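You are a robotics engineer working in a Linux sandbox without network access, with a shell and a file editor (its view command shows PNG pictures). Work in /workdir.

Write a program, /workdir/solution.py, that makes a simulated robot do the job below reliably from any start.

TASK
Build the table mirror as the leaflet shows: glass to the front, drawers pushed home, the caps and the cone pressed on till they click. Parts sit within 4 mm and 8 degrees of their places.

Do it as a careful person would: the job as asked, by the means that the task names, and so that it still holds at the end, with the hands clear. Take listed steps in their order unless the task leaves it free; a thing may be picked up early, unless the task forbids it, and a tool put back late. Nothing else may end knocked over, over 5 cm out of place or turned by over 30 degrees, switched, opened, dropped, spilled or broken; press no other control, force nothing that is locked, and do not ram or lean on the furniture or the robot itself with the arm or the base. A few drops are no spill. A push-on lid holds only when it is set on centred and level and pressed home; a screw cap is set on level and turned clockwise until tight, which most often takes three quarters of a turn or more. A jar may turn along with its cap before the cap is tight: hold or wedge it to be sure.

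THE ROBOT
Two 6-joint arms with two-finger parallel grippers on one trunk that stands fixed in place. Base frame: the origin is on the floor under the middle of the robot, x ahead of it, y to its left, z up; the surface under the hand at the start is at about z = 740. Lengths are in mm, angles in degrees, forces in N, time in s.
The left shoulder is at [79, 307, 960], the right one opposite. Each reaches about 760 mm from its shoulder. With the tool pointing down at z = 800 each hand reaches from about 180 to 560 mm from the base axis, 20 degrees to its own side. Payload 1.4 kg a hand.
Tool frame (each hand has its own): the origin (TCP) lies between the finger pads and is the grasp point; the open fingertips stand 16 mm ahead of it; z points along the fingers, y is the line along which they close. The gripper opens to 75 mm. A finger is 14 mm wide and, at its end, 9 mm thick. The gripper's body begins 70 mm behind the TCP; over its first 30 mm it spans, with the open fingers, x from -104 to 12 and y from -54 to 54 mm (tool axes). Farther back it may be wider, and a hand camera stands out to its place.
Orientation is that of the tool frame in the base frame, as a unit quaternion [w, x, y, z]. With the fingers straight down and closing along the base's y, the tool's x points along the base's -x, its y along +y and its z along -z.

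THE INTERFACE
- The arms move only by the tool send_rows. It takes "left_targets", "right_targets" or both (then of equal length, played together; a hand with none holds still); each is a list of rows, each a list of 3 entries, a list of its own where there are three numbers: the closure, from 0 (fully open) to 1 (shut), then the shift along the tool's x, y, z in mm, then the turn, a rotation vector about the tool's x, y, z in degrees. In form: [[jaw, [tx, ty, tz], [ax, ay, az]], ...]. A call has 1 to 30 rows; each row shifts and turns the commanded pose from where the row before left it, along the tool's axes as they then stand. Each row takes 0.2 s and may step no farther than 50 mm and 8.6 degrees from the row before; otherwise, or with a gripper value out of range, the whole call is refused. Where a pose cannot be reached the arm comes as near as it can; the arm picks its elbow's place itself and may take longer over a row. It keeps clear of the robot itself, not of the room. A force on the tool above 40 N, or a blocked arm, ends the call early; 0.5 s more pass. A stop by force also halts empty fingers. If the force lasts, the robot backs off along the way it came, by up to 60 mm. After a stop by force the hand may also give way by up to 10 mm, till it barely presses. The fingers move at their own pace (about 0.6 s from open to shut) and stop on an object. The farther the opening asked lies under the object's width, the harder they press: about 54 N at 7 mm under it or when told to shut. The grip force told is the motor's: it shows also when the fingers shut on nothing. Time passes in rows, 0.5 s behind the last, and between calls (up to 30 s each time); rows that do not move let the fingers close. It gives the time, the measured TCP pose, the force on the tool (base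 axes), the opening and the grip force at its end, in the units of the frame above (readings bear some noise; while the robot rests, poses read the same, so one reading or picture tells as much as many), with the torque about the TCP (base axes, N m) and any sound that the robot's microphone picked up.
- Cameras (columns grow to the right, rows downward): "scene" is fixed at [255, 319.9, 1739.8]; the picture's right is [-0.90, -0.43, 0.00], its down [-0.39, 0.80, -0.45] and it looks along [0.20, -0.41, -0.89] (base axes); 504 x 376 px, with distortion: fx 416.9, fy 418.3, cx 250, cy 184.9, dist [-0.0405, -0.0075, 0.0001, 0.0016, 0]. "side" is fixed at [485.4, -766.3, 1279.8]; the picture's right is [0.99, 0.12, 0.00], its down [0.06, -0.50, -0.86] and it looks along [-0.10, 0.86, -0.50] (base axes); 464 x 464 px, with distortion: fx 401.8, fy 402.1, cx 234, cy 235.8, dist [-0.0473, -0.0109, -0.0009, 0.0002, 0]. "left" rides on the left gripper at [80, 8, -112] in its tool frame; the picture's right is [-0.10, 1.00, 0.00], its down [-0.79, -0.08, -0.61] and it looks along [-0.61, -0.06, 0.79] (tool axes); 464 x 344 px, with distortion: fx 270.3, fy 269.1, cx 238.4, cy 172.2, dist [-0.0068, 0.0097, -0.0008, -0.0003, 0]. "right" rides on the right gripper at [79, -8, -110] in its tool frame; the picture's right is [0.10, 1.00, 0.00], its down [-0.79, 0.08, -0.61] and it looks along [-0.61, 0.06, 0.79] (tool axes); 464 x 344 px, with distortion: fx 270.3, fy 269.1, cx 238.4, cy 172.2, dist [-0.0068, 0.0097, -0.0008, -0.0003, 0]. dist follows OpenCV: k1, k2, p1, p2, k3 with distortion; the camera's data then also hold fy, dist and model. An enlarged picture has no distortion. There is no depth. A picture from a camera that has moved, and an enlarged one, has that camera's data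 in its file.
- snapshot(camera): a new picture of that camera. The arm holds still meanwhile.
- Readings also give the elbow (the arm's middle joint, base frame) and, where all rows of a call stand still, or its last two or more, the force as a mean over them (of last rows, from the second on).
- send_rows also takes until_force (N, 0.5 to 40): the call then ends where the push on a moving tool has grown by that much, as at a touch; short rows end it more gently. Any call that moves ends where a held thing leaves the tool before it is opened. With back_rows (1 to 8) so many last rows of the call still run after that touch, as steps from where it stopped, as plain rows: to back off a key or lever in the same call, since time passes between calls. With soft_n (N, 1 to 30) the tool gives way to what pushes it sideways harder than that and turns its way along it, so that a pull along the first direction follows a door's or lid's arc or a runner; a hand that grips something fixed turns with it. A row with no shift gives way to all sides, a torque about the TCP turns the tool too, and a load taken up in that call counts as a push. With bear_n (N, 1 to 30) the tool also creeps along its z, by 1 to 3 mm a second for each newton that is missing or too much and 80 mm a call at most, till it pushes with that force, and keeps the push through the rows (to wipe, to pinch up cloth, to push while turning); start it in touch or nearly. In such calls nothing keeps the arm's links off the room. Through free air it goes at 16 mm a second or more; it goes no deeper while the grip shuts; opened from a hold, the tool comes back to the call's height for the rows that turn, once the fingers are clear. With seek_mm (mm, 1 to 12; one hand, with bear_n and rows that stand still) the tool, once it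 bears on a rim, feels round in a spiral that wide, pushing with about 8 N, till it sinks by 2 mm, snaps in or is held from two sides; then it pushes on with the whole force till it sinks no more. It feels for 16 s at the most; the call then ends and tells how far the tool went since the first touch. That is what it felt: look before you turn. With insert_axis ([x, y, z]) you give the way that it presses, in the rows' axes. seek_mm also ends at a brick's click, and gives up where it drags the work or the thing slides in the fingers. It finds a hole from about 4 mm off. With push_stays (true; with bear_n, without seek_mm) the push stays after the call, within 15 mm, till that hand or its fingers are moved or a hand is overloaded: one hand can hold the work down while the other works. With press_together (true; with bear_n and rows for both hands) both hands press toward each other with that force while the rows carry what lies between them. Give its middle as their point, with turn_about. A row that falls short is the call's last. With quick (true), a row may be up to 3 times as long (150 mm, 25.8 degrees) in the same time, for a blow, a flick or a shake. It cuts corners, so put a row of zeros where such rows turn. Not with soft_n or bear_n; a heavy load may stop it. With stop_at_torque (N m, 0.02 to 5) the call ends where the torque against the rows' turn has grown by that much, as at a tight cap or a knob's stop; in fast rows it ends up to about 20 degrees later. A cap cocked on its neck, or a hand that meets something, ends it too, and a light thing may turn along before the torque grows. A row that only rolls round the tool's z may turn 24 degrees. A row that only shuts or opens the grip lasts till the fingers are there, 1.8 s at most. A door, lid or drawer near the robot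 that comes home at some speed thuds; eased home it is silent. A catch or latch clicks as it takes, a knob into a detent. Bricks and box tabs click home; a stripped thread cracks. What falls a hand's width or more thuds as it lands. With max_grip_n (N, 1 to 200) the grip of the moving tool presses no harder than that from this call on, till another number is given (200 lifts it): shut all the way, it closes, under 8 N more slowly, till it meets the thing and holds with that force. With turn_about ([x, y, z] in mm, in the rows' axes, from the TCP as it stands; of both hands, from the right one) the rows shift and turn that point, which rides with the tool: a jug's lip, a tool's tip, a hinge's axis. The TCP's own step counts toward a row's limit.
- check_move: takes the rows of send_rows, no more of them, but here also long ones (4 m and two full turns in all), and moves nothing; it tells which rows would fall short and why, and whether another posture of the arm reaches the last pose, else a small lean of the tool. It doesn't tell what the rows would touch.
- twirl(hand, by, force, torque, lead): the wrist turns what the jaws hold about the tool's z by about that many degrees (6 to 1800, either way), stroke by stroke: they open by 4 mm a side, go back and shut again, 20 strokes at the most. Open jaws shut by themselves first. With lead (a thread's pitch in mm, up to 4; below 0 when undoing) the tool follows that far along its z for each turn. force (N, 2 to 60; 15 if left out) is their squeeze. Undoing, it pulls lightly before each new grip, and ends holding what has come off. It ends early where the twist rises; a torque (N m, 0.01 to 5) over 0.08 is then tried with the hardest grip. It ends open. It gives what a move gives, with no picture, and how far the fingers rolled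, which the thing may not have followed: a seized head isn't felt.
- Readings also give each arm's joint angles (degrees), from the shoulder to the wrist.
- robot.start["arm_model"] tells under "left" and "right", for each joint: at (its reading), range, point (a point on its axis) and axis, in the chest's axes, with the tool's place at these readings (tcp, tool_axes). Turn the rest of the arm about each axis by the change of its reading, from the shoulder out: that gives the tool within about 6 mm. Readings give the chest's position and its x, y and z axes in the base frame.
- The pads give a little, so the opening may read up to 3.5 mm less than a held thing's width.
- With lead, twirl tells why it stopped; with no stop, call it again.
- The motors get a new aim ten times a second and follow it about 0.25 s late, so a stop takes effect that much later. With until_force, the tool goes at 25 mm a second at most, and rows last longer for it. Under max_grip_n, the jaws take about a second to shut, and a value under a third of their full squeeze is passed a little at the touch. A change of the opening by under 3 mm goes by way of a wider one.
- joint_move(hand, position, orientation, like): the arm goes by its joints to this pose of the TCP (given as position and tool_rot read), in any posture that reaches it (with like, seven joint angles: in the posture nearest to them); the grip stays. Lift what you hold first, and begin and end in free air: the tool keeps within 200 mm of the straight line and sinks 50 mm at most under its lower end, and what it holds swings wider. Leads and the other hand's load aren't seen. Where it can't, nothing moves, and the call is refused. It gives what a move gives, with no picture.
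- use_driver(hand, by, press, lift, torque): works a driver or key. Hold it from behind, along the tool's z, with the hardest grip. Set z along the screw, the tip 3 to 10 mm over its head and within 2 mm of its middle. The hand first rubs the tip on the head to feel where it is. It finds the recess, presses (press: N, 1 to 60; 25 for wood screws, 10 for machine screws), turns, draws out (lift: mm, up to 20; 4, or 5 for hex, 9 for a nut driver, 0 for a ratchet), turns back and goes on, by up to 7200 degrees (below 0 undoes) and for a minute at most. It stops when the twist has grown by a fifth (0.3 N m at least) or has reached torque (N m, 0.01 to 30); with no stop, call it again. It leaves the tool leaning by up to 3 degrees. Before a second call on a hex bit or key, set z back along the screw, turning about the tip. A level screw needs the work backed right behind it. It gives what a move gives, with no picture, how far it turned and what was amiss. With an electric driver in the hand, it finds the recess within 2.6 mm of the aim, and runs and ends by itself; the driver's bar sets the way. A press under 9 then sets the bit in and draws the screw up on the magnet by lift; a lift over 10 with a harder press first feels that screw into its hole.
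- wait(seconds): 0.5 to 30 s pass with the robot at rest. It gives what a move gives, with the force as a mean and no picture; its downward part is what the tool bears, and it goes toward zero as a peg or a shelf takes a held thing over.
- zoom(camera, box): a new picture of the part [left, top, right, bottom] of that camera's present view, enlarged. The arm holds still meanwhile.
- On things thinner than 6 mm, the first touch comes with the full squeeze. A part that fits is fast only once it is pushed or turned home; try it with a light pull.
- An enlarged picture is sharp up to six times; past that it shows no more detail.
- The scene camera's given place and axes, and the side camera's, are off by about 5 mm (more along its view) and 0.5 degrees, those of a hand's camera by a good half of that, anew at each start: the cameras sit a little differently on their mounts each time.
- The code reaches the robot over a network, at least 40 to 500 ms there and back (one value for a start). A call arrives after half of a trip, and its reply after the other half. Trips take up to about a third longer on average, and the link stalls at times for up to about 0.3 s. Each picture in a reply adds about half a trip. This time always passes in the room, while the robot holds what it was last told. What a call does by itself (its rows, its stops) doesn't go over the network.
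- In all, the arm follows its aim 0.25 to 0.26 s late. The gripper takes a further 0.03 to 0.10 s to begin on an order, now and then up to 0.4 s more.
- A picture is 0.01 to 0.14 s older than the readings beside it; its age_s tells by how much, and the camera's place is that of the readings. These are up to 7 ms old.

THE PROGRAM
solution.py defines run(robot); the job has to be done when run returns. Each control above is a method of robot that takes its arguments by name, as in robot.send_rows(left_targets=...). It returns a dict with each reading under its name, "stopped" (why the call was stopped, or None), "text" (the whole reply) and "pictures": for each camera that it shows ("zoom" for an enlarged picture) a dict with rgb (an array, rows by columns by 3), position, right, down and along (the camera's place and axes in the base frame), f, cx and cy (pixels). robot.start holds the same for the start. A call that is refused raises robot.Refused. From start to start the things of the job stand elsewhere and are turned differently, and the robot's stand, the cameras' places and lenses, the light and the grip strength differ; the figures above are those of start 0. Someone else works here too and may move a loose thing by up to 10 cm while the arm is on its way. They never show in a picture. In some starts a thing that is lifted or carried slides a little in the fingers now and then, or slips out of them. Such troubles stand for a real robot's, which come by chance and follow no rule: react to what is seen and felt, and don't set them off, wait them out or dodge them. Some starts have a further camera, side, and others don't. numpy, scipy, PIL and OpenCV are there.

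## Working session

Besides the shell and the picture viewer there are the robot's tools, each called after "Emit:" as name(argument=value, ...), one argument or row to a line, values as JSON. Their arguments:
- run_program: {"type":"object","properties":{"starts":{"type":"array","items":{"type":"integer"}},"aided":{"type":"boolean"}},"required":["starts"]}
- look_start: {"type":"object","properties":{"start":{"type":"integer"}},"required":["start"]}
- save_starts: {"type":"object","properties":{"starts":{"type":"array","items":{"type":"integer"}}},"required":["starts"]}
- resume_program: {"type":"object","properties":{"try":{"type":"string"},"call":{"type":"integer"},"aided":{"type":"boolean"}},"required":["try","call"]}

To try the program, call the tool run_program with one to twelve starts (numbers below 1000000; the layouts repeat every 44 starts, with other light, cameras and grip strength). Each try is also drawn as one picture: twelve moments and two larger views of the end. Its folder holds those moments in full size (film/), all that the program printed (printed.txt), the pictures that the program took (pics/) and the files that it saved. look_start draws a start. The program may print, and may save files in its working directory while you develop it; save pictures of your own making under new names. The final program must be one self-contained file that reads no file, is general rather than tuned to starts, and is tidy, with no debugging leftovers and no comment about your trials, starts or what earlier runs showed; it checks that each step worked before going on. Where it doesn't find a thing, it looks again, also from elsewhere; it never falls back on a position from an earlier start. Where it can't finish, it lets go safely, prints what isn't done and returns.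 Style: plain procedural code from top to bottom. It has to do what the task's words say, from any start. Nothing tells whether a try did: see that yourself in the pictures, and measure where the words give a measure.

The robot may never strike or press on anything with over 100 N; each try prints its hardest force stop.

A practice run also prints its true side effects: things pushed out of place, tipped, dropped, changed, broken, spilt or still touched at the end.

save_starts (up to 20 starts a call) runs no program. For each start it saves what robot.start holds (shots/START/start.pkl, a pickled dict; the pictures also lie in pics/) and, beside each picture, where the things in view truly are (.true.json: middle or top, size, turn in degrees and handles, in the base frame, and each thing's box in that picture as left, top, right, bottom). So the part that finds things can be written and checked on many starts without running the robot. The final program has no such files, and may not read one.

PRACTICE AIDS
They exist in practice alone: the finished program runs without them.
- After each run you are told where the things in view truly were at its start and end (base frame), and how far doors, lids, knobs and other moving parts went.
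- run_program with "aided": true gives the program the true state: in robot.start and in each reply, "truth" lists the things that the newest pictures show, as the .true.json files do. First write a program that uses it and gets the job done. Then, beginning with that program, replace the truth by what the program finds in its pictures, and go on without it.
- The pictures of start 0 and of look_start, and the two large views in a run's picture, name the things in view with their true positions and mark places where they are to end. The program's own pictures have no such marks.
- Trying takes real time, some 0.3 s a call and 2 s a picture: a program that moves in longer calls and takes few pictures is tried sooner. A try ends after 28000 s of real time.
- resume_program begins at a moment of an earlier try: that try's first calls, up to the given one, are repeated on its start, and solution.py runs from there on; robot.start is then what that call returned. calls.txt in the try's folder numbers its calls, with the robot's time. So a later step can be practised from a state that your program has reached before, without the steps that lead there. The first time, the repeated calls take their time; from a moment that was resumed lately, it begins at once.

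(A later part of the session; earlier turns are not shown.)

View /workdir/v/a.png

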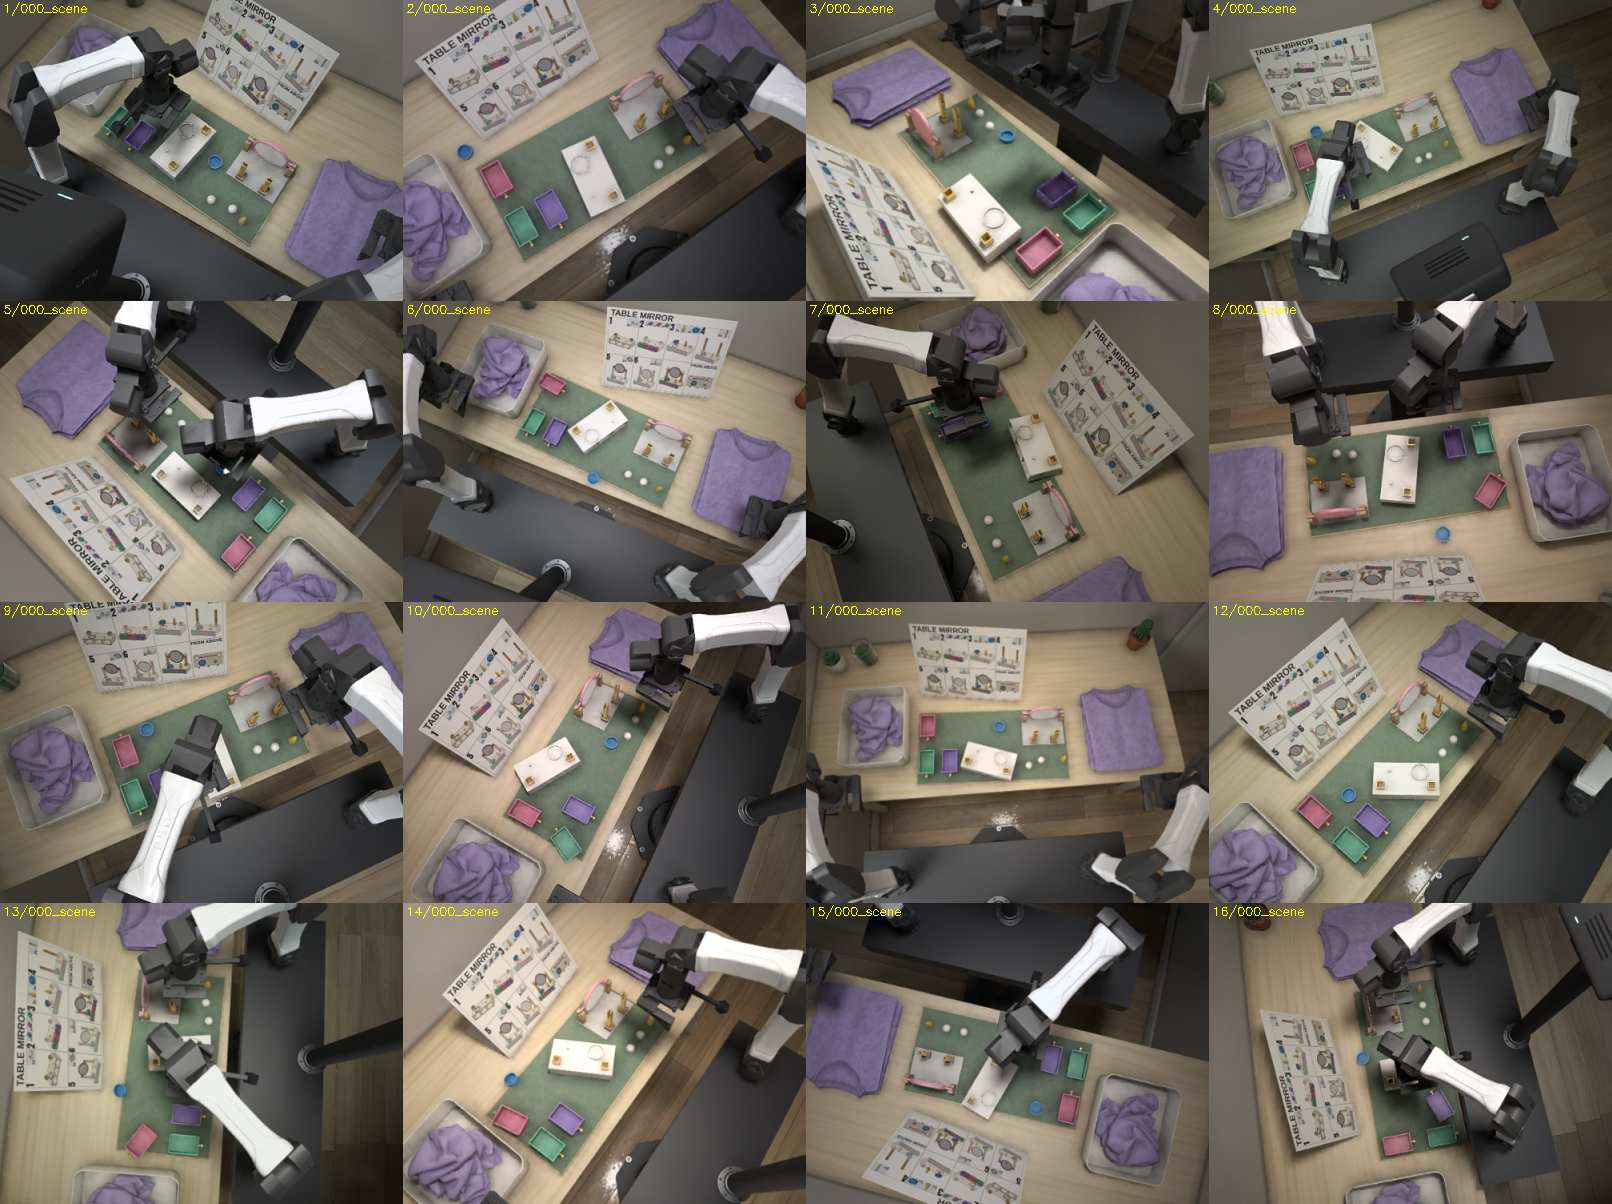

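```bash
cd /workdir; cat > tools/tab.py <<'E'
import json,sys,glob,pickle,numpy as np
for s in map(int,sys.argv[1:]):
    T={}
    for f in glob.glob(f'shots/{s}/pics/*.true.json'):
        for t in json.load(open(f))['things']:
            T[(t['name'],tuple(t['centre']))]=t
    st=pickle.load(open(f'shots/{s}/start.pkl','rb'))
    out=f"{s}: cams {len(st['pictures'])} sc {st['pictures']['scene']['position'].round().astype(int).tolist()} ch {np.round(st['chest position']).astype(int).tolist()}"
    for t in sorted(T.values(),key=lambda t:t['name'].split()[-1]):
        n=t['name']
        if any(k in n for k in('chest','drawer','dish','cone','stand','cap','leaflet')):
            p=t['centre']
            out+=f" |{n.split()[0][:3]}.{n.split()[-1][:3]} {p[0]:.0f},{p[1]:.0f}"+(f",{t['yaw']:.0f}" if n.split()[-1] in('chest','drawer','stand') else '')+(f" z{t['foot_top_z'][0]:.0f}" if n.split()[-1] in('chest','dish') else '')+(f" tilt{t['tilt']}" if t['tilt'] else '')
    print(out)
E
python3 tools/tab.py $(seq 0 19); python3 - <<'E'
import json,glob,collections
c=collections.Counter()
for f in glob.glob('/workdir/shots/*/pics/*.true.json'):
    for t in json.load(open(f))['things']:
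        c[(t['name'],str(t.get('size')), str([k for k in t if k not in('name','centre','size','yaw','tilt','foot_top_z','box')]))]+=1
for k,v in sorted(c.items()): 
    if 'shirt' not in k[0]: print(k,v)
E
```

```text
0: cams 4 sc [255, 320, 1740] ch [0, 0, 960] |whi.cap 369,-204 |whi.cap 386,-269 |cre.che 517,-57,-89 z748 |yel.con 387,-329 |blu.dis 373,-65 z748 |gre.dra 396,186,-89 |pin.dra 543,189,-89 |pur.dra 397,96,-89 |woo.sta 531,-272,-89
1: cams 4 sc [32, -147, 1775] ch [0, 0, 960] |whi.cap 274,-45 |whi.cap 281,-112 |cre.che 373,108,170 z748 |yel.con 265,-155 |blu.dis 382,3 z748 |gre.dra 340,339,-95 |pin.dra 487,326,-95 |pur.dra 332,249,-95 |woo.sta 425,-131,-95
2: cams 4 sc [277, 112, 1781] ch [0, 0, 960] |whi.cap 363,-130 |whi.cap 378,-180 |cre.che 433,42,171 z748 |yel.con 375,-240 |blu.dis 701,305 z740 |gre.dra 422,273,-93 |pin.dra 569,265,-93 |pur.dra 417,184,-93 |woo.sta 523,-193,-93
3: cams 4 sc [752, 454, 1473] ch [0, 0, 960] |whi.cap 294,-143 |whi.cap 280,-209 |cre.che 519,85,-93 z739 tilt6 |yel.con 274,-258 |blu.dis 285,-75 z748 |gre.dra 317,245,-92 |pin.dra 464,239,-92 |pur.dra 313,155,-92 |woo.sta 425,-220,-92
4: cams 4 sc [58, 50, 2179] ch [0, 0, 960] |whi.cap 336,-98 |whi.cap 336,-139 |cre.che 440,40,-146 z748 |yel.con 355,-217 |blu.dis 584,226 z739 tilt16 |gre.dra 351,298,-90 |pin.dra 498,299,-90 |pur.dra 352,208,-90 |woo.sta 482,-161,-90
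5: cams 4 sc [474, 132, 1740] ch [0, 0, 960] |whi.cap 292,-111 |whi.cap 291,-171 |cre.che 430,37,-91 z748 |yel.con 273,-230 |blu.dis 311,86 z748 |gre.dra 318,284,-91 |pin.dra 465,281,-91 |pur.dra 316,194,-91 |tab.lea 665,-53 |woo.sta 436,-179,-91
6: cams 4 sc [127, -80, 1831] ch [0, 0, 960] |whi.cap 335,-94 |whi.cap 331,-154 |cre.che 453,69,-31 z748 |yel.con 327,-214 |blu.dis 278,15 z737 tilt21 |gre.dra 381,299,-94 |pin.dra 549,290,-9 |pur.dra 374,209,-94 |woo.sta 476,-169,-94
7: cams 4 sc [271, -322, 1788] ch [0, 0, 960] |whi.cap 328,-99 |whi.cap 322,-168 |cre.che 546,47,-98 z739 tilt7 |yel.con 329,-219 |blu.dis 442,199 z748 |gre.dra 342,296,-90 |pin.dra 489,297,-90 |pur.dra 343,206,-90 |woo.sta 473,-163,-90
8: cams 4 sc [658, -84, 1719] ch [0, 0, 960] |whi.cap 348,-221 |whi.cap 338,-270 |cre.che 418,-79,-12 z748 |yel.con 353,-349 |blu.dis 619,18 z740 |gre.dra 349,185,-89 |pin.dra 511,179,-133 |pur.dra 350,95,-89 |woo.sta 483,-273,-89
9: cams 4 sc [247, 69, 1759] ch [0, 0, 960] |whi.cap 336,-152 |whi.cap 321,-205 |cre.che 351,-9,177 z748 |yel.con 321,-265 |blu.dis 528,140 z748 |gre.dra 344,250,-91 |pin.dra 494,224,88 |pur.dra 343,160,-91 |woo.sta 466,-211,-91
10: cams 4 sc [290, 317, 1751] ch [0, 0, 960] |whi.cap 395,-80 |whi.cap 397,-150 |cre.che 581,146,60 z748 |yel.con 395,-200 |blu.dis 433,-30 z748 |gre.dra 409,332,65 |pin.dra 560,315,-90 |pur.dra 413,225,-90 |woo.sta 540,-145,-90
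11: cams 4 sc [195, -32, 1877] ch [0, 0, 960] |whi.cap 436,-151 |whi.cap 453,-202 |cre.che 458,1,71 z748 |yel.con 451,-289 |blu.dis 602,-46 z748 |gre.dra 468,243,-92 |pin.dra 615,238,-92 |pur.dra 465,153,-92
12: cams 4 sc [245, 181, 1774] ch [0, 0, 960] |whi.cap 445,-230 |whi.cap 445,-290 |cre.che 469,-79,39 z748 |yel.con 445,-350 |blu.dis 578,62 z748 |gre.dra 463,165,-90 |pin.dra 610,165,-90 |pur.dra 463,75,-90 |woo.sta 590,-295,-90
13: cams 4 sc [284, 110, 1822] ch [0, 0, 960] |whi.cap 264,-114 |whi.cap 277,-173 |cre.che 347,1,7 z748 |yel.con 275,-233 |blu.dis 531,130 z738 tilt20 |gre.dra 309,281,-92 |pin.dra 453,287,145 |pur.dra 306,191,-92 |woo.sta 422,-182,-92
14: cams 4 sc [196, 234, 1799] ch [0, 0, 960] |whi.cap 399,-197 |whi.cap 400,-257 |cre.che 495,-69,29 z748 |yel.con 401,-317 |blu.dis 642,112 z737 tilt19 |gre.dra 413,198,-89 |pin.dra 558,210,101 |pur.dra 414,108,-89 |woo.sta 545,-261,-89
15: cams 4 sc [441, 109, 1826] ch [0, 0, 960] |whi.cap 349,-63 |whi.cap 350,-123 |cre.che 498,68,163 z748 |yel.con 351,-183 |blu.dis 538,233 z748 |gre.dra 359,333,-89 |pin.dra 506,336,-89 |pur.dra 360,243,-89 |woo.sta 495,-125,-89
16: cams 4 sc [359, 241, 2079] ch [0, 0, 960] |whi.cap 222,-130 |whi.cap 222,-190 |cre.che 307,34,1 z748 |yel.con 222,-250 |blu.dis 462,-41 z748 |gre.dra 242,265,-90 |pin.dra 389,264,-90 |pur.dra 237,162,19 |tab.lea 633,14 |woo.sta 367,-196,-90
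17: cams 4 sc [623, -38, 1738] ch [0, 0, 960] |whi.cap 374,-182 |whi.cap 374,-242 |cre.che 533,34,-83 z748 |yel.con 374,-302 |blu.dis 388,-18 z748 |gre.dra 387,224,-59 |pin.dra 538,214,-90 |pur.dra 391,123,-90 |woo.sta 519,-246,-90
18: cams 4 sc [310, 237, 1762] ch [0, 0, 960] |whi.cap 379,-223 |whi.cap 379,-283 |cre.che 428,-80,-54 z748 |yel.con 380,-343 |blu.dis 612,-47 z748 |gre.dra 393,172,-89 |pin.dra 545,190,-96 |pur.dra 393,82,-89 |woo.sta 524,-286,-89
19: cams 4 sc [611, 228, 2110] ch [0, 0, 960] |whi.cap 295,-130 |whi.cap 295,-190 |cre.che 345,7,39 z748 |yel.con 309,-241 |blu.dis 515,186 z748 |gre.dra 313,265,-90 |pin.dra 479,276,99 |pur.dra 313,175,-90 |woo.sta 440,-195,-90
('blue earring dish', '[44.0, 44.0, 16.0]', '[]') 80
('cream drawer chest', '[196.0, 100.0, 74.0]', '[]') 80
('gold mirror post', '[14.0, 14.0, 107.0]', '[]') 160
('green felt board', '[600.0, 300.0, 8.0]', '[]') 72
('green mini drawer', '[58.0, 105.0, 34.0]', '[]') 80
('pink mini drawer', '[58.0, 105.0, 34.0]', '[]') 80
('purple mini drawer', '[58.0, 105.0, 34.0]', '[]') 80
('round pink mirror', '[161.0, 10.0, 116.0]', '[]') 80
('table mirror leaflet', '[420.0, 193.0, 265.0]', '[]') 8
('white post cap', '[27.0, 27.0, 22.0]', '[]') 160
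('white washing basket', '[310.0, 250.0, 90.0]', '[]') 32
('wooden parts stand', '[168.0, 124.0, 66.0]', '[]') 76
('yellow ring cone', '[24.0, 24.0, 50.0]', '[]') 80
```

```bash
cd /workdir; cat > solution.py <<'E'
import pickle, time, os, numpy as np
def show(r,h='right'):
    print(r['clock'], r[h+'_position'], r[h+'_tool_rot'], r[h+'_force'], r[h+'_joint angles'], r['stopped'], list(r.get('pictures',{})))
def run(robot):
    print(os.getcwd(), os.listdir('.'), os.cpu_count(), os.path.exists('/workdir/tools'))
    t=time.time()
    r=robot.send_rows(right_targets=[[0,[-10,0,0],[0,0,0]]]*5); print(r['text']); print(r.keys()); show(r); print(time.time()-t); t=time.time()
    for i in range(3):
        r=robot.send_rows(right_targets=[[0,[0,0,0],[0,0,0]]]); show(r); print(time.time()-t); t=time.time()
    for i in range(6):
        r=robot.send_rows(right_targets=[[0,[-1,0,0],[0,0,0]]]); show(r)
    for i in range(6):
        r=robot.send_rows(right_targets=[[0,[0,1,0],[0,0,0]]]); show(r)
    print(time.time()-t); t=time.time()
    r=robot.check_move(right_targets=[[0,[-100,0,0],[0,0,0]],[0,[-300,0,0],[0,0,0]]]); print(r)
    print(time.time()-t); t=time.time()
    r=robot.snapshot(camera='right'); print(r.keys()); print(time.time()-t); t=time.time()
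    r=robot.zoom(camera='right',box=[100,100,200,200]); print(r.keys()); print(time.time()-t); t=time.time()
    r=robot.wait(seconds=1); print(r['text']); print(time.time()-t); t=time.time()
E
```

```text
(no output)
```

Emit:
run_program(
  starts=[0],
)

```text
start 0: the program ran to its end; ended at 19 s after 20 calls; force stops 0; side effects: none; picture: runs/003_start0/film.png
truly, at the start (base frame, mm): cream drawer chest middle [517.0, -57.0, 785.0], turned -89.0 degrees; green mini drawer middle [396.0, 186.0, 765.0], turned -89.0 degrees; pink mini drawer middle [543.0, 189.0, 765.0], turned -89.0 degrees; purple mini drawer middle [397.0, 96.0, 765.0], turned -89.0 degrees; gold mirror post middle [485.0, -232.0, 805.0], turned -89.0 degrees; gold mirror post middle [486.0, -312.0, 805.0], turned -89.0 degrees; round pink mirror middle [576.0, -271.0, 812.0], turned -89.0 degrees; blue earring dish middle [373.0, -65.0, 756.0], turned 11.0 degrees; white post cap middle [369.0, -204.0, 759.0], turned -6.0 degrees; white post cap middle [386.0, -269.0, 759.0], turned -89.0 degrees; yellow ring cone middle [387.0, -329.0, 773.0], turned -89.0 degrees; wooden parts stand middle [531.0, -272.0, 781.0], turned -89.0 degrees; white washing basket middle [575.0, 390.0, 785.0], turned 180.0 degrees; lilac t-shirt middle [598.0, 398.0, 788.0]; green felt board middle [472.0, -68.0, 744.0], turned -89.0 degrees; folded lilac t-shirt middle [519.0, -584.0, 769.0], turned -89.0 degrees
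truly, at the end (base frame, mm): cream drawer chest middle [517.0, -57.0, 785.0], turned -89.0 degrees; green mini drawer middle [396.0, 186.0, 765.0], turned -89.0 degrees; pink mini drawer middle [543.0, 189.0, 765.0], turned -89.0 degrees; purple mini drawer middle [397.0, 96.0, 765.0], turned -89.0 degrees; gold mirror post middle [485.0, -232.0, 805.0], turned -89.0 degrees; gold mirror post middle [486.0, -312.0, 805.0], turned -89.0 degrees; round pink mirror middle [576.0, -271.0, 812.0], turned -89.0 degrees; blue earring dish middle [373.0, -65.0, 756.0], turned 11.0 degrees; white post cap middle [369.0, -204.0, 759.0], turned -6.0 degrees; white post cap middle [386.0, -269.0, 759.0], turned -89.0 degrees; yellow ring cone middle [387.0, -329.0, 773.0], turned -89.0 degrees; wooden parts stand middle [531.0, -272.0, 781.0], turned -89.0 degrees; green felt board middle [472.0, -68.0, 744.0], turned -89.0 degrees; white washing basket middle [575.0, 390.0, 785.0], turned 180.0 degrees; lilac t-shirt middle [598.0, 398.0, 788.0]; folded lilac t-shirt middle [519.0, -584.0, 769.0], turned -89.0 degrees
None []
8.5 [340.0, -272.0, 990.0] [0.002, 0.0, 1.0, 0.001] [-0.8, 0.3, -0.8] [4.9, 11.5, 0.0, 89.6, 78.8, 89.9, 4.9] None []
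9.5 [341.4, -272.3, 990.2] [0.002, 0.0, 1.0, 0.001] [-2.8, 0.3, -1.6] [4.8, 11.8, 0.0, 89.3, 78.8, 89.9, 4.8] None []
10.5 [342.1, -271.6, 991.0] [0.002, 0.0, 1.0, 0.001] [-2.3, -0.8, -0.3] [4.9, 12.0, 0.0, 88.8, 79.0, 89.9, 4.9] None []
11.4 [342.3, -271.2, 990.7] [0.002, -0.002, 1.0, 0.001] [-0.2, -0.5, -0.1] [5.0, 12.0, 0.0, 88.8, 79.0, 89.9, 4.9] None []
12.5 [342.2, -269.9, 990.8] [0.002, -0.002, 1.0, 0.001] [-0.7, -1.7, -1.4] [5.2, 12.0, 0.0, 88.8, 79.0, 89.9, 5.0] None []
13.5 [342.4, -269.0, 990.9] [0.002, -0.002, 1.0, 0.001] [-1.2, -0.5, -0.6] [5.4, 12.0, 0.0, 88.8, 79.0, 89.9, 5.2] None []
14.5 [342.4, -268.5, 990.9] [0.002, -0.002, 1.0, 0.001] [-1.8, 0.0, -0.9] [5.5, 12.0, 0.0, 88.8, 79.0, 89.9, 5.3] None []
15.4 [341.9, -267.6, 991.1] [0.002, -0.002, 1.0, 0.001] [-0.8, 0.2, -0.9] [5.6, 12.0, 0.0, 88.8, 79.0, 89.9, 5.5] None []
16.4 [342.2, -266.7, 990.7] [0.002, -0.002, 1.0, 0.001] [-0.7, 0.1, -1.3] [5.8, 12.0, 0.0, 88.7, 79.0, 89.9, 5.6] None []
7.032380819320679
{'stopped': None, 'text': 'right hand would fall short: row 1, 2 (row 1: joint 4 at its end (1 is at the shoulder); short by 11.0 mm and 0.0 degrees; no clear posture reaches the last pose from here)', 'right hand would fall short': 'row 1, 2 (row 1: joint 4 at its end (1 is at the shoulder); short by 11.0 mm and 0.0 degrees; no clear posture reaches the last pose from here)', 'pictures': {}}
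0.26475095748901367
dict_keys(['stopped', 'text', 'taken', 'pictures'])
1.0360894203186035
dict_keys(['stopped', 'text', '3.46 times; it has an f, cx and cy of its own', 'pictures'])
0.6624155044555664
clock: 19.1
left_position: [296.9, 401.2, 988.0]
left_tool_rot: [0.0, -0.003, 1.0, 0.004]
left_force: [0.0, 0.0, -0.3]
left_mean force: [-0.12, 0.02, 0.02]
left_moment: [-0.01, -0.01, 0.02]
left_finger_gap: 74.9
left_gripper_force: 0.0
left_joint angles: [-19.6, 5.6, 0.0, 96.9, 77.4, 90.4, -19.4]
left_elbow: [101.3, 313.1, 1222.9]
right_position: [342.3, -266.7, 990.7]
right_tool_rot: [0.002, -0.002, 1.0, 0.001]
right_force: [-0.5, -0.1, -0.9]
right_mean force: [-1.1, -0.3, -0.48]
right_moment: [-0.06, -0.04, 0.03]
right_finger_gap: 75.0
right_gripper_force: 0.1
right_joint angles: [5.8, 12.0, 0.0, 88.7, 79.0, 89.9, 5.6]
right_elbow: [134.2, -292.4, 1219.1]
chest position: [-0.1, -0.0, 960.0]
chest axes: [[1.0, 0.0, 0.0], [0.0, 1.0, 0.0], [0.0, 0.0, 1.0]]
0.7177071571350098
```

```bash
cd /workdir; cat runs/003*/printed.txt; ls runs/003*/pics
```

```text
/workdir/runs/003_start0 ['.link', 'solution.py', 'printed.txt', 'pics'] 2 True
clock: 1.7
left_position: [296.9, 401.3, 988.0]
left_tool_rot: [0.0, -0.003, 1.0, 0.004]
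left_force: [-1.3, 0.0, -1.2]
left_moment: [0.02, -0.02, -0.02]
left_finger_gap: 74.9
left_gripper_force: 0.0
left_joint angles: [-19.6, 5.6, 0.0, 96.8, 77.4, 90.4, -19.4]
left_elbow: [101.3, 313.1, 1222.9]
right_position: [335.9, -271.9, 990.5]
right_tool_rot: [0.001, 0.001, 1.0, 0.001]
right_force: [-2.3, -0.1, -1.5]
right_moment: [0.0, 0.0, 0.03]
right_finger_gap: 75.0
right_gripper_force: 0.1
right_joint angles: [4.9, 10.6, 0.0, 90.6, 78.7, 89.9, 5.0]
right_elbow: [128.8, -296.9, 1213.7]
right joints allow a turn about the tool's z of: [120.0, -130.0]
chest position: [-0.1, -0.0, 960.0]
chest axes: [[1.0, 0.0, 0.0], [0.0, 1.0, 0.0], [0.0, 0.0, 1.0]]
dict_keys(['stopped', 'text', 'clock', 'left_position', 'left_tool_rot', 'left_force', 'left_moment', 'left_finger_gap', 'left_gripper_force', 'left_joint angles', 'left_elbow', 'right_position', 'right_tool_rot', 'right_force', 'right_moment', 'right_finger_gap', 'right_gripper_force', 'right_joint angles', 'right_elbow', "right joints allow a turn about the tool's z of", 'chest position', 'chest axes', 'pictures'])
1.7 [335.9, -271.9, 990.5] [0.001, 0.001, 1.0, 0.001] [-2.3, -0.1, -1.5] [4.9, 10.6, 0.0, 90.6, 78.7, 89.9, 5.0] None []
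1.3621304035186768
2.6 [336.2, -271.8, 990.5] [0.002, 0.001, 1.0, 0.001] [-1.1, -0.8, -0.4] [4.9, 10.6, 0.0, 90.6, 78.7, 89.9, 5.0] None []
0.4647040367126465
3.7 [336.2, -271.8, 990.5] [0.002, 0.001, 1.0, 0.001] [-1.2, -0.3, -0.9] [4.9, 10.6, 0.0, 90.6, 78.7, 89.9, 5.0] None []
0.48395204544067383
4.6 [336.3, -271.8, 990.6] [0.002, 0.001, 1.0, 0.001] [-0.1, 0.4, -1.5] [4.9, 10.6, 0.0, 90.5, 78.7, 89.9, 5.0] None []
0.7223832607269287
5.6 [336.7, -272.5, 990.1] [0.001, 0.0, 1.0, 0.001] [-2.3, 0.7, 0.1] [4.9, 10.8, 0.0, 90.4, 78.7, 89.9, 4.9] None []
6.6 [337.8, -272.2, 990.2] [0.001, 0.0, 1.0, 0.001] [0.3, 1.0, -0.2] [4.9, 11.0, 0.0, 90.1, 78.7, 89.9, 4.9] None []
7.6 [337.9, -272.3, 990.2] [0.001, 0.0, 1.0, 0.001] [-0.9, 0.4, -0.9] [4.9, 11.1, 0.0, 90.1, 78.7, 89.9, 4.9] None []
8.5 [340.0, -272.0, 990.0] [0.002, 0.0, 1.0, 0.001] [-0.8, 0.3, -0.8] [4.9, 11.5, 0.0, 89.6, 78.8, 89.9, 4.9] None []
9.5 [341.4, -272.3, 990.2] [0.002, 0.0, 1.0, 0.001] [-2.8, 0.3, -1.6] [4.8, 11.8, 0.0, 89.3, 78.8, 89.9, 4.8] None []
10.5 [342.1, -271.6, 991.0] [0.002, 0.0, 1.0, 0.001] [-2.3, -0.8, -0.3] [4.9, 12.0, 0.0, 88.8, 79.0, 89.9, 4.9] None []
11.4 [342.3, -271.2, 990.7] [0.002, -0.002, 1.0, 0.001] [-0.2, -0.5, -0.1] [5.0, 12.0, 0.0, 88.8, 79.0, 89.9, 4.9] None []
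12.5 [342.2, -269.9, 990.8] [0.002, -0.002, 1.0, 0.001] [-0.7, -1.7, -1.4] [5.2, 12.0, 0.0, 88.8, 79.0, 89.9, 5.0] None []
13.5 [342.4, -269.0, 990.9] [0.002, -0.002, 1.0, 0.001] [-1.2, -0.5, -0.6] [5.4, 12.0, 0.0, 88.8, 79.0, 89.9, 5.2] None []
14.5 [342.4, -268.5, 990.9] [0.002, -0.002, 1.0, 0.001] [-1.8, 0.0, -0.9] [5.5, 12.0, 0.0, 88.8, 79.0, 89.9, 5.3] None []
15.4 [341.9, -267.6, 991.1] [0.002, -0.002, 1.0, 0.001] [-0.8, 0.2, -0.9] [5.6, 12.0, 0.0, 88.8, 79.0, 89.9, 5.5] None []
16.4 [342.2, -266.7, 990.7] [0.002, -0.002, 1.0, 0.001] [-0.7, 0.1, -1.3] [5.8, 12.0, 0.0, 88.7, 79.0, 89.9, 5.6] None []
7.032380819320679
{'stopped': None, 'text': 'right hand would fall short: row 1, 2 (row 1: joint 4 at its end (1 is at the shoulder); short by 11.0 mm and 0.0 degrees; no clear posture reaches the last pose from here)', 'right hand would fall short': 'row 1, 2 (row 1: joint 4 at its end (1 is at the shoulder); short by 11.0 mm and 0.0 degrees; no clear posture reaches the last pose from here)', 'pictures': {}}
0.26475095748901367
dict_keys(['stopped', 'text', 'taken', 'pictures'])
1.0360894203186035
dict_keys(['stopped', 'text', '3.46 times; it has an f, cx and cy of its own', 'pictures'])
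0.6624155044555664
clock: 19.1
left_position: [296.9, 401.2, 988.0]
left_tool_rot: [0.0, -0.003, 1.0, 0.004]
left_force: [0.0, 0.0, -0.3]
left_mean force: [-0.12, 0.02, 0.02]
left_moment: [-0.01, -0.01, 0.02]
left_finger_gap: 74.9
left_gripper_force: 0.0
left_joint angles: [-19.6, 5.6, 0.0, 96.9, 77.4, 90.4, -19.4]
left_elbow: [101.3, 313.1, 1222.9]
right_position: [342.3, -266.7, 990.7]
right_tool_rot: [0.002, -0.002, 1.0, 0.001]
right_force: [-0.5, -0.1, -0.9]
right_mean force: [-1.1, -0.3, -0.48]
right_moment: [-0.06, -0.04, 0.03]
right_finger_gap: 75.0
right_gripper_force: 0.1
right_joint angles: [5.8, 12.0, 0.0, 88.7, 79.0, 89.9, 5.6]
right_elbow: [134.2, -292.4, 1219.1]
chest position: [-0.1, -0.0, 960.0]
chest axes: [[1.0, 0.0, 0.0], [0.0, 1.0, 0.0], [0.0, 0.0, 1.0]]
0.7177071571350098
000_left.json
000_left.png
000_right.json
000_right.png
000_scene.json
000_scene.png
000_side.json
000_side.png
021_right.json
021_right.png
022_zoom.json
022_zoom.png
```

```bash
cd /workdir; mkdir -p src; cat > src/geo.py <<'E'
import numpy as np
import cv2
from scipy.spatial.transform import Rotation


# ---------------------------------------------------------------- rigid motions (mm, degrees)

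def rot(vec):
    return cv2.Rodrigues(np.radians(np.asarray(vec, float)))[0]


def rotvec(R):
    return np.degrees(Rotation.from_matrix(R[:3, :3]).as_rotvec())


def pose(p=(0, 0, 0), turn=(0, 0, 0)):
    T = np.eye(4)
    T[:3, :3] = rot(turn)
    T[:3, 3] = p
    return T


def inv(T):
    out = np.eye(4)
    out[:3, :3] = T[:3, :3].T
    out[:3, 3] = -T[:3, :3].T @ T[:3, 3]
    return out


def apply(T, pts):
    return np.asarray(pts, float) @ T[:3, :3].T + T[:3, 3]


def shifted(T, d):
    out = T.copy()
    out[:3, 3] += d
    return out


def unit(v):
    v = np.asarray(v, float)
    return v / np.maximum(np.linalg.norm(v, axis=-1, keepdims=True), 1e-9)


def yaw_of(T):
    return np.degrees(np.arctan2(T[1, 0] - T[0, 1], T[0, 0] + T[1, 1]))


def tilt_of(T):
    return np.degrees(np.arccos(np.clip(T[2, 2], -1, 1)))


def wrap(a, period=360.0):
    return (a + period / 2) % period - period / 2


def gap_between(A, B):
    """Distance and angle between two poses."""
    return np.linalg.norm(A[:3, 3] - B[:3, 3]), np.linalg.norm(rotvec(inv(A) @ B))


def blend(A, B, s):
    T = A @ pose(turn=s * rotvec(inv(A) @ B))
    T[:3, 3] = (1 - s) * A[:3, 3] + s * B[:3, 3]
    return T


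def tool_down(p, heading=0.0, pitch=0.0, roll=0.0):
    """Tool pose whose camera faces along heading; pitch leans the fingers that way, roll sideways."""
    return pose(p, (0, 0, heading)) @ pose(turn=(roll, 0, 0)) @ pose(turn=(0, 180 - pitch, 0))
E
python3 - <<'E'
import pickle,numpy as np,sys
sys.path.insert(0,'/workdir/src')
from geo import *
np.set_printoptions(precision=2,suppress=True,linewidth=200)
for s in (0,1,3,8,16):
    st=pickle.load(open(f'/workdir/shots/{s}/start.pkl','rb'))
    for h in ('left','right'):
        m=st['arm_model'][h]
        P=np.array(m['point']);A=np.array(m['axis']);q=np.array(m['at'])
        # bring to reference posture
        ref=np.array([0,0,0,90,90,90,0.])
        T=np.eye(4);out=[]
        for i in (0,1,3,4,5,6):
            out.append(np.r_[apply(T,P[i]),T[:3,:3]@A[i]])
            T=T@pose(P[i])@pose(turn=unit(A[i])*(ref[i]-q[i]))@pose(-P[i])
        tool=np.eye(4);tool[:3,:3]=np.array(m['tool_axes']).T;tool[:3,3]=m['tcp']
        tool=T@tool
        if s in(0,): print(np.array(out)); print(tool)
        else: print(s,h,np.array(out)[:,:3].round(1).ravel(),tool[:3,3])
        p=st['pictures'][h]
        Tt=np.eye(4);w,x,y,z=st[h+'_tool_rot'];Tt[:3,:3]=Rotation.from_quat([x,y,z,w]).as_matrix();Tt[:3,3]=st[h+'_position']
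        C=np.eye(4);C[:3,:3]=np.c_[p['right'],p['down'],p['along']];C[:3,3]=p['position']
        X=inv(Tt)@C; print('   cam',X[:3,3],rotvec(X),p['f'],p['cx'],p['cy'],p['rgb'].shape,st[h+'_position'])
    print([(k,v['rgb'].shape,v['f']) for k,v in st['pictures'].items()])
E
```

```text
[[ 60.   300.   -40.9    0.     0.    -1.  ]
 [ 79.96 300.     0.    -0.     1.     0.  ]
 [ 80.01 300.   263.97  -0.     1.    -0.  ]
 [324.98 300.03 323.99  -0.     1.     0.  ]
 [364.52 300.   250.     1.     0.    -0.  ]
 [325.04 300.01 214.69   0.    -0.     1.  ]]
[[ -1.    -0.    -0.   280.99]
 [ -0.     1.     0.   299.98]
 [  0.     0.    -1.    83.67]
 [  0.     0.     0.     1.  ]]
   cam [  80.36    7.97 -111.34] [-28.27 -31.36  91.88] 270.3 238.4 172.2 (344, 464, 3) [296.9, 401.2, 988.0]
[[  60.   -300.    -40.9     0.      0.      1.  ]
 [  80.01 -299.94    0.      0.      1.      0.  ]
 [  80.02 -300.    264.      0.      1.     -0.  ]
 [ 324.99 -300.04  323.99    0.      1.     -0.  ]
 [ 364.5  -299.98  249.99   -1.      0.     -0.  ]
 [ 325.   -300.01  214.69    0.      0.     -1.  ]]
[[  -1.      0.      0.    281.03]
 [   0.      1.      0.   -300.01]
 [  -0.      0.     -1.     83.68]
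 [   0.      0.      0.      1.  ]]
   cam [  79.02   -8.32 -111.12] [-30.46 -27.66  81.23] 270.3 238.4 172.2 (344, 464, 3) [286.3, -272.1, 990.9]
[('scene', (376, 504, 3), 416.9), ('right', (344, 464, 3), 270.3), ('left', (344, 464, 3), 270.3), ('side', (464, 464, 3), 401.8)]
1 left [ 60.  300.  -40.9  80.  299.9   0.   80.  300.  264.  324.9 300.  324.  364.5 300.  250.  325.  300.  214.7] [280.96 300.01  83.7 ]
   cam [  80.17    8.17 -111.37] [-28.38 -31.36  91.69] 270.3 238.4 172.2 (344, 464, 3) [300.7, 146.7, 991.7]
1 right [  60.  -300.   -40.9   80.  -300.     0.    80.  -299.9  264.   325.  -300.   324.   364.5 -300.   250.   325.  -300.   214.7] [ 281.01 -299.98   83.74]
   cam [  80.98   -8.46 -112.84] [-30.6  -27.75  81.11] 270.3 238.4 172.2 (344, 464, 3) [266.0, -451.4, 990.5]
[('scene', (376, 504, 3), 438.4), ('right', (344, 464, 3), 270.3), ('left', (344, 464, 3), 270.3), ('side', (464, 464, 3), 587.3)]
3 left [ 60.  300.  -40.9  80.  300.    0.   80.  300.  264.  325.  300.  324.  364.5 300.  250.  325.  300.  214.7] [280.97 299.92  83.73]
   cam [  79.82    7.54 -111.1 ] [-28.42 -31.36  91.79] 270.3 238.4 172.2 (344, 464, 3) [260.4, 82.6, 991.7]
3 right [  60.  -300.   -40.9   80.  -300.     0.    80.  -300.   264.   325.  -300.   324.   364.5 -300.   250.1  325.  -300.   214.7] [ 280.97 -299.99   83.7 ]
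   cam [  79.37   -6.92 -112.7 ] [-30.59 -27.72  81.09] 270.3 238.4 172.2 (344, 464, 3) [291.4, -162.5, 991.9]
[('scene', (376, 504, 3), 428.3), ('right', (344, 464, 3), 270.3), ('left', (344, 464, 3), 270.3), ('side', (464, 464, 3), 587.3)]
8 left [ 60.  300.  -40.9  80.  300.    0.   80.  299.9 264.  325.  299.9 324.  364.5 300.  250.  325.  299.9 214.7] [281.02 300.    83.66]
   cam [  80.15    7.92 -111.3 ] [-28.4  -31.24  91.86] 270.3 238.4 172.2 (344, 464, 3) [273.3, 19.2, 991.7]
8 right [  60.  -300.   -40.9   80.  -300.     0.    80.  -299.9  264.   325.  -300.   324.   364.6 -300.   249.9  325.  -300.   214.7] [ 280.98 -299.99   83.64]
   cam [  80.93   -8.12 -113.03] [-30.54 -27.7   81.22] 270.3 238.4 172.2 (344, 464, 3) [308.6, -246.0, 991.6]
[('scene', (376, 504, 3), 405.6), ('right', (344, 464, 3), 270.3), ('left', (344, 464, 3), 270.3), ('side', (464, 464, 3), 465.7)]
16 left [ 60.  300.  -40.9  80.  300.    0.   80.  300.  264.  325.  300.  323.9 364.5 300.  250.  325.  300.  214.6] [280.96 300.02  83.67]
   cam [  80.44    7.65 -111.4 ] [-28.57 -31.26  91.8 ] 270.3 238.4 172.2 (344, 464, 3) [264.0, 70.4, 991.7]
16 right [  60.  -300.   -40.9   80.  -300.     0.    80.  -299.9  264.   325.1 -300.   324.   364.5 -300.   250.   325.  -300.   214.7] [ 280.95 -299.96   83.68]
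   cam [  80.34   -8.19 -112.87] [-30.55 -27.7   81.06] 270.3 238.4 172.2 (344, 464, 3) [288.5, -168.0, 1016.1]
[('scene', (376, 504, 3), 489.9), ('right', (344, 464, 3), 270.3), ('left', (344, 464, 3), 270.3), ('side', (464, 464, 3), 407.0)]
```

```bash
cd /workdir; cat > src/kin.py <<'E'
from geo import *


# ---------------------------------------------------------------- arm kinematics

SIDE = {'left': 1.0, 'right': -1.0}
BASE_X, BASE_Y, BASE_Z, SHOULDER_OUT = 60.0, 300.0, 960.0, 20.0
UPPER_ARM, FOREARM, WRIST_LINK = 264.0, (245.0, 60.0), 74.0
WRIST_IN_TOOL = np.array([-44.0, 0.0, -166.3])
JOINT_LOW = np.array([-148.0, -88.0, 2.0, -88.0, 2.0, -118.0])
JOINT_HIGH = np.array([173.0, 118.0, 175.0, 88.0, 178.0, 118.0])
TOOL_AT_REST = np.diag([-1.0, 1.0, -1.0])


def links(hand, q):
    """Frames of the six links, each at its joint, and then the tool's."""
    s = SIDE[hand]
    T1 = pose((BASE_X, s * BASE_Y, BASE_Z), (0, 0, -s * q[0]))
    T2 = T1 @ pose((SHOULDER_OUT, 0, 0), (0, q[1], 0))
    T3 = T2 @ pose((0, 0, UPPER_ARM), (0, q[2] - 90, 0))
    T4 = T3 @ pose((FOREARM[0], 0, FOREARM[1]), (0, q[3] - 90, 0))
    T5 = T4 @ pose((0, 0, -WRIST_LINK), (s * (q[4] - 90), 0, 0))
    T6 = T5 @ pose(turn=(0, 0, s * q[5]))
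    return [T1, T2, T3, T4, T5, T6, T6 @ pose(turn=(0, 180, 0)) @ pose(-WRIST_IN_TOOL)]


def forward(hand, q):
    return links(hand, q)[-1]


def inverse(hand, T):
    """Joint angles for a tool pose and their least margin to a limit (below 0: out of reach)."""
    s = SIDE[hand]
    w = apply(T, WRIST_IN_TOOL) - (BASE_X, s * BASE_Y, BASE_Z)
    az = np.degrees(np.arctan2(w[1], w[0]))
    M = rot((0, 0, -az)) @ T[:3, :3] @ TOOL_AT_REST
    pitch = np.arctan2(M[0, 2], M[2, 2])
    lean = -np.degrees(np.arcsin(np.clip(M[1, 2], -1, 1)))
    spin = np.degrees(np.arctan2(M[1, 0], M[1, 1]))
    r = np.hypot(w[0], w[1]) + WRIST_LINK * np.sin(pitch) - SHOULDER_OUT
    h = w[2] + WRIST_LINK * np.cos(pitch)
    fore, d = np.hypot(*FOREARM), np.hypot(r, h)
    c = (d * d - UPPER_ARM ** 2 - fore ** 2) / (2 * UPPER_ARM * fore)
    bend = np.arccos(np.clip(c, -1, 1))
    q2 = np.degrees(np.arctan2(r, h) - np.arctan2(fore * np.sin(bend), UPPER_ARM + fore * np.cos(bend)))
    q3 = np.degrees(bend + np.arctan2(FOREARM[1], FOREARM[0]))
    q = np.array([-s * az, q2, q3, wrap(np.degrees(pitch) - q2 - q3 + 180), 90 + s * lean, s * spin])
    stretch = np.degrees(bend) - 12 if c < 1 else -12 - 100 * (c - 1)
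    return q, min((q - JOINT_LOW).min(), (JOINT_HIGH - q).min(), stretch)
E
python3 - <<'E'
import pickle,numpy as np,sys
sys.path.insert(0,'/workdir/src')
from kin import *
np.set_printoptions(precision=2,suppress=True,linewidth=200)
for s in (0,1,16):
    st=pickle.load(open(f'/workdir/shots/{s}/start.pkl','rb'))
    for h in ('left','right'):
        q=np.delete(st['arm_model'][h]['at'],2)
        T=forward(h,q); print(T[:3,3],st[h+'_position'],inverse(h,T)[0]-q)
rng=np.random.default_rng(0)
for i in range(4):
    q=np.array([0,20,90,50,90,0])+rng.uniform(-30,30,6)
    for h in SIDE: print(np.abs(inverse(h,forward(h,q))[0]-q).max().round(5),end=' ')
print()
for z in (765,830,900,960):
  for pitch in (0,20,40):
    out=[]
    for y in (-300,-150,0,100,200):
        xs=[x for x in range(100,900,5) if inverse('right',tool_down((x,y,z),np.degrees(np.arctan2(y+300,x-60)),pitch))[1]>3]
        out.append((xs[0],xs[-1]) if xs else None)
    print(z,pitch,out)
E
```

```text
[296.82 401.11 988.13] [296.9, 401.2, 988.0] [ 0.  0.  0. -0.  0.  0.]
[ 286.28 -271.99  990.71] [286.3, -272.1, 990.9] [ 0. -0.  0.  0.  0.  0.]
[300.65 146.7  991.79] [300.7, 146.7, 991.7] [ 0. -0.  0.  0.  0.  0.]
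[ 265.9  -451.62  990.47] [266.0, -451.4, 990.5] [-0.  0.  0. -0.  0. -0.]
[263.85  70.36 991.72] [264.0, 70.4, 991.7] [ 0. -0.  0. -0.  0.  0.]
[ 288.44 -167.81 1016.33] [288.5, -168.0, 1016.1] [-0.  0.  0. -0.  0. -0.]
0.0 0.0 0.0 0.0 0.0 0.0 0.0 0.0 
765 0 [(125, 545), (100, 520), (100, 440), (100, 335), None]
765 20 [(210, 630), (100, 610), (100, 545), (100, 465), (100, 330)]
765 40 [(300, 710), (245, 690), (100, 635), (100, 575), (100, 475)]
830 0 [(100, 535), (100, 510), (100, 425), (100, 315), None]
830 20 [(100, 620), (100, 600), (100, 530), (100, 450), (100, 310)]
830 40 [(255, 705), (185, 685), (100, 630), (100, 565), (100, 465)]
900 0 [(100, 505), (100, 480), (100, 390), (100, 260), None]
900 20 [(100, 595), (100, 575), (100, 505), (100, 420), (100, 260)]
900 40 [(155, 685), (100, 670), (100, 610), (100, 545), (100, 440)]
960 0 [(120, 455), (100, 425), (100, 315), None, None]
960 20 [(110, 570), (100, 550), (100, 475), (100, 380), (100, 170)]
960 40 [(135, 665), (100, 645), (100, 585), (100, 515), (100, 400)]
```

```bash
cd /workdir; cat > src/dev0.py <<'E'
# early survey helpers (development only)
from kin import *
import pickle
LOG=[]
S={}
def read_pose(r,h):
    w,x,y,z=r[h+'_tool_rot']; T=np.eye(4); T[:3,:3]=Rotation.from_quat([x,y,z,w]).as_matrix(); T[:3,3]=r[h+'_position']; return T
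def cam_pose(p):
    C=np.eye(4); M=np.c_[p['right'],p['down'],p['along']]; u,_,v=np.linalg.svd(M); C[:3,:3]=u@v; C[:3,3]=p['position']; return C
def init(robot):
    S['robot']=robot; S['r']=robot.start; S['jaw']={'left':0,'right':0}
    S['X']={h:inv(read_pose(robot.start,h))@cam_pose(robot.start['pictures'][h]) for h in SIDE} if 'right' in robot.start['pictures'] else None
    if S['X'] is None:
        S['X']={h:inv(read_pose(robot.start,h))@cam_pose(robot.snapshot(camera=h)['pictures'][h]) for h in SIDE}
def cur(h): return read_pose(S['r'],h)
def send(h,rows,**kw):
    r=S['robot'].send_rows(**{h+'_targets':rows},**kw); S['r']=r
    if r['stopped']: print('STOP',r['stopped'])
    return r
def rows_for(h,poses,jaw):
    rows=[];A=cur(h)
    for B in poses:
        D=inv(A)@B; rows.append([float(jaw),D[:3,3].tolist(),rotvec(D).tolist()]); A=B
    return rows
def go(h,T,jaw=None,step=30,joint=False,**kw):
    if jaw is not None: S['jaw'][h]=jaw
    A=cur(h); d,a=gap_between(A,T)
    if joint:
        q0=inverse(h,A)[0]; q1=inverse(h,T)[0]
        n=int(max(d/step,a/6,np.abs(q1-q0).max()/4.5))+1
        P=[forward(h,q0+(q1-q0)*(i+1)/n) for i in range(n)]
    else:
        n=int(max(d/step,a/6))+1
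        P=[blend(A,T,(i+1)/n) for i in range(n)]
    rows=rows_for(h,P,S['jaw'][h])
    for i in range(0,len(rows),30):
        r=send(h,rows[i:i+30],**kw)
        if r['stopped']: break
    return r
def jaw(h,j,**kw):
    S['jaw'][h]=j
    return send(h,[[j,[0,0,0],[0,0,0]]],**kw)
def look_pose(h,P,d,heading,elev,off=-8):
    # camera d from P, facing along heading, elev below the horizon; P lies off degrees from the axis
    X=S['X'][h]
    a=np.radians(heading);e=np.radians(elev)
    v=np.array([np.cos(a)*np.cos(e),np.sin(a)*np.cos(e),-np.sin(e)])
    T=tool_down((0,0,0),heading,(90-elev)-37.6-off)
    T[:3,3]=np.array(P)-d*v-T[:3,:3]@X[:3,3]
    return T
def shot(cam,box=None,tag=''):
    r=S['robot'].snapshot(camera=cam) if box is None else S['robot'].zoom(camera=cam,box=[int(b) for b in box])
    p=r['pictures'][cam if box is None else 'zoom']
    LOG.append(dict(cam=cam,box=box,pic=p,read={k:v for k,v in S['r'].items() if k not in('pictures','text')},truth=r.get('truth'),tag=tag))
    return p
def zoom_at(cam,P,size,tag=''):
    p0=S['robot'].start['pictures'][cam]
    C=cur(cam)@S['X'][cam] if cam in SIDE else cam_pose(p0)
    c=apply(inv(C),P); u=p0['cx']+p0['f']*c[0]/c[2]; v=p0['cy']+p0['f']*c[1]/c[2]
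    H,W=p0['rgb'].shape[:2]; w=max(size/2*p0['f']/c[2],W/12); hh=w*H/W
    u=np.clip(u,w,W-w); v=np.clip(v,hh,H-hh)
    return shot(cam,[u-w,v-hh,u+w,v+hh],tag)
def save(): pickle.dump(LOG,open('log.pkl','wb'))
E
cat > solution.py <<'E'
import sys; sys.path.insert(0,'/workdir/src')
from dev0 import *
def run(robot):
    init(robot)
    def view(h,P,d,heading,elev,zs,off=-8):
        T=look_pose(h,P,d,heading,elev,off); q,m=inverse(h,T)
        print(h,P,T[:3,3].round(),q.round(),round(m,1))
        if m<1: return
        go(h,T,joint=True); go(h,T)
        shot(h,tag='wide')
        for Z,s in zs: zoom_at(h,Z,s)
    chest=(517,-57,790)
    for Z,s in (((545,-130,810),80),((545,15,810),80),((500,-15,800),80),((495,-105,800),80),((485,-232,820),110),((576,-200,810),80),((576,-345,810),80),((380,-300,770),110),((396,186,765),130)):
        zoom_at('scene',Z,s); 
    go('left',shifted(cur('left'),(0,0,30)))
    view('right',(485,-272,830),230,0,45,[((485,-232,850),70),((485,-312,850),70),((576,-272,815),220)])
    view('right',(530,-272,830),220,0,75,[((485,-232,850),60),((576,-200,815),80),((576,-345,815),80)])
    view('right',(485,-272,830),240,80,45,[((485,-312,850),70),((576,-345,815),90),((485,-312,770),70)])
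    view('right',chest,300,25,40,[(chest,280),((467,-120,770),100),((467,0,770),100),((545,-130,810),60)])
    view('right',chest,240,30,70,[(chest,280),((545,-130,810),60),((495,-105,800),60),((500,-15,800),90)])
    view('right',(380,-290,765),230,0,35,[((387,-329,773),80),((386,-269,759),60)],off=-15)
    go('right',tool_down((280,-400,980)),joint=True)
    view('left',(396,186,765),200,0,50,[((396,186,765),150)])
    view('left',(396,186,765),200,-80,55,[((396,186,765),150)])
    view('left',(373,-65,756),200,-50,55,[((373,-65,756),80)])
    view('left',chest,300,-30,40,[(chest,280),((467,0,770),100)])
    save()
E
```

```text
(no output)
```

Emit:
run_program(
  starts=[0],
  aided=true,
)

```text
start 0: the program ran to its end; ended at 55 s after 52 calls; force stops 0; side effects: none; picture: runs/004_start0/film.png
truly, at the start (base frame, mm): cream drawer chest middle [517.0, -57.0, 785.0], turned -89.0 degrees; green mini drawer middle [396.0, 186.0, 765.0], turned -89.0 degrees; pink mini drawer middle [543.0, 189.0, 765.0], turned -89.0 degrees; purple mini drawer middle [397.0, 96.0, 765.0], turned -89.0 degrees; gold mirror post middle [485.0, -232.0, 805.0], turned -89.0 degrees; gold mirror post middle [486.0, -312.0, 805.0], turned -89.0 degrees; round pink mirror middle [576.0, -271.0, 812.0], turned -89.0 degrees; blue earring dish middle [373.0, -65.0, 756.0], turned 11.0 degrees; white post cap middle [369.0, -204.0, 759.0], turned -6.0 degrees; white post cap middle [386.0, -269.0, 759.0], turned -89.0 degrees; yellow ring cone middle [387.0, -329.0, 773.0], turned -89.0 degrees; wooden parts stand middle [531.0, -272.0, 781.0], turned -89.0 degrees; white washing basket middle [575.0, 390.0, 785.0], turned 180.0 degrees; lilac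 t-shirt middle [598.0, 398.0, 788.0]; green felt board middle [472.0, -68.0, 744.0], turned -89.0 degrees; folded lilac t-shirt middle [519.0, -584.0, 769.0], turned -89.0 degrees
truly, at the end (base frame, mm): cream drawer chest middle [517.0, -57.0, 785.0], turned -89.0 degrees; green mini drawer middle [396.0, 186.0, 765.0], turned -89.0 degrees; pink mini drawer middle [543.0, 189.0, 765.0], turned -89.0 degrees; purple mini drawer middle [397.0, 96.0, 765.0], turned -89.0 degrees; gold mirror post middle [485.0, -232.0, 805.0], turned -89.0 degrees; gold mirror post middle [486.0, -312.0, 805.0], turned -89.0 degrees; round pink mirror middle [576.0, -271.0, 812.0], turned -89.0 degrees; blue earring dish middle [373.0, -65.0, 756.0], turned 11.0 degrees; white post cap middle [369.0, -204.0, 759.0], turned -6.0 degrees; white post cap middle [386.0, -269.0, 759.0], turned -89.0 degrees; yellow ring cone middle [387.0, -329.0, 773.0], turned -89.0 degrees; green felt board middle [472.0, -68.0, 744.0], turned -89.0 degrees; wooden parts stand middle [531.0, -272.0, 781.0], turned -89.0 degrees; folded lilac t-shirt middle [519.0, -584.0, 769.0], turned -89.0 degrees; folded lilac t-shirt middle [536.0, -579.0, 749.0], turned -91.0 degrees; table mirror leaflet middle [816.0, -9.0, 873.0], turned -93.0 degrees
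right (485, -272, 830) [ 428. -264.  906.] [ 6. 18. 99. 47. 92.  5.] 41.0
right (530, -272, 830) [ 522. -264.  915.] [  4.  72.  14. 109.  89.   4.] -59.0
right (485, -272, 830) [ 466. -334.  914.] [ -5.  31.  79.  69.  75. -85.] 19.4
right (517, -57, 790) [407. -99. 906.] [30. 21. 97. 42. 92.  5.] 45.8
right (517, -57, 790) [493. -61. 893.] [ 29.  74.  14. 102.  90.  -1.] -65.6
right (380, -290, 765) [ 318. -282.  845.] [  5. -13. 152.   9.  93.   4.] 23.1
left (396, 186, 765) [367. 178. 823.] [ 21.  22. 115.  34.  94.  21.] 54.5
left (396, 186, 765) [384. 208. 826.] [ 20.  25. 110.  42.  85. -60.] 45.6
left (373, -65, 756) [351. -52. 817.] [50. 53. 63. 58. 90.  0.] 30.3
left (517, -57, 790) [413.  -6. 906.] [41. 36. 74. 50. 94. 11.] 37.9
```

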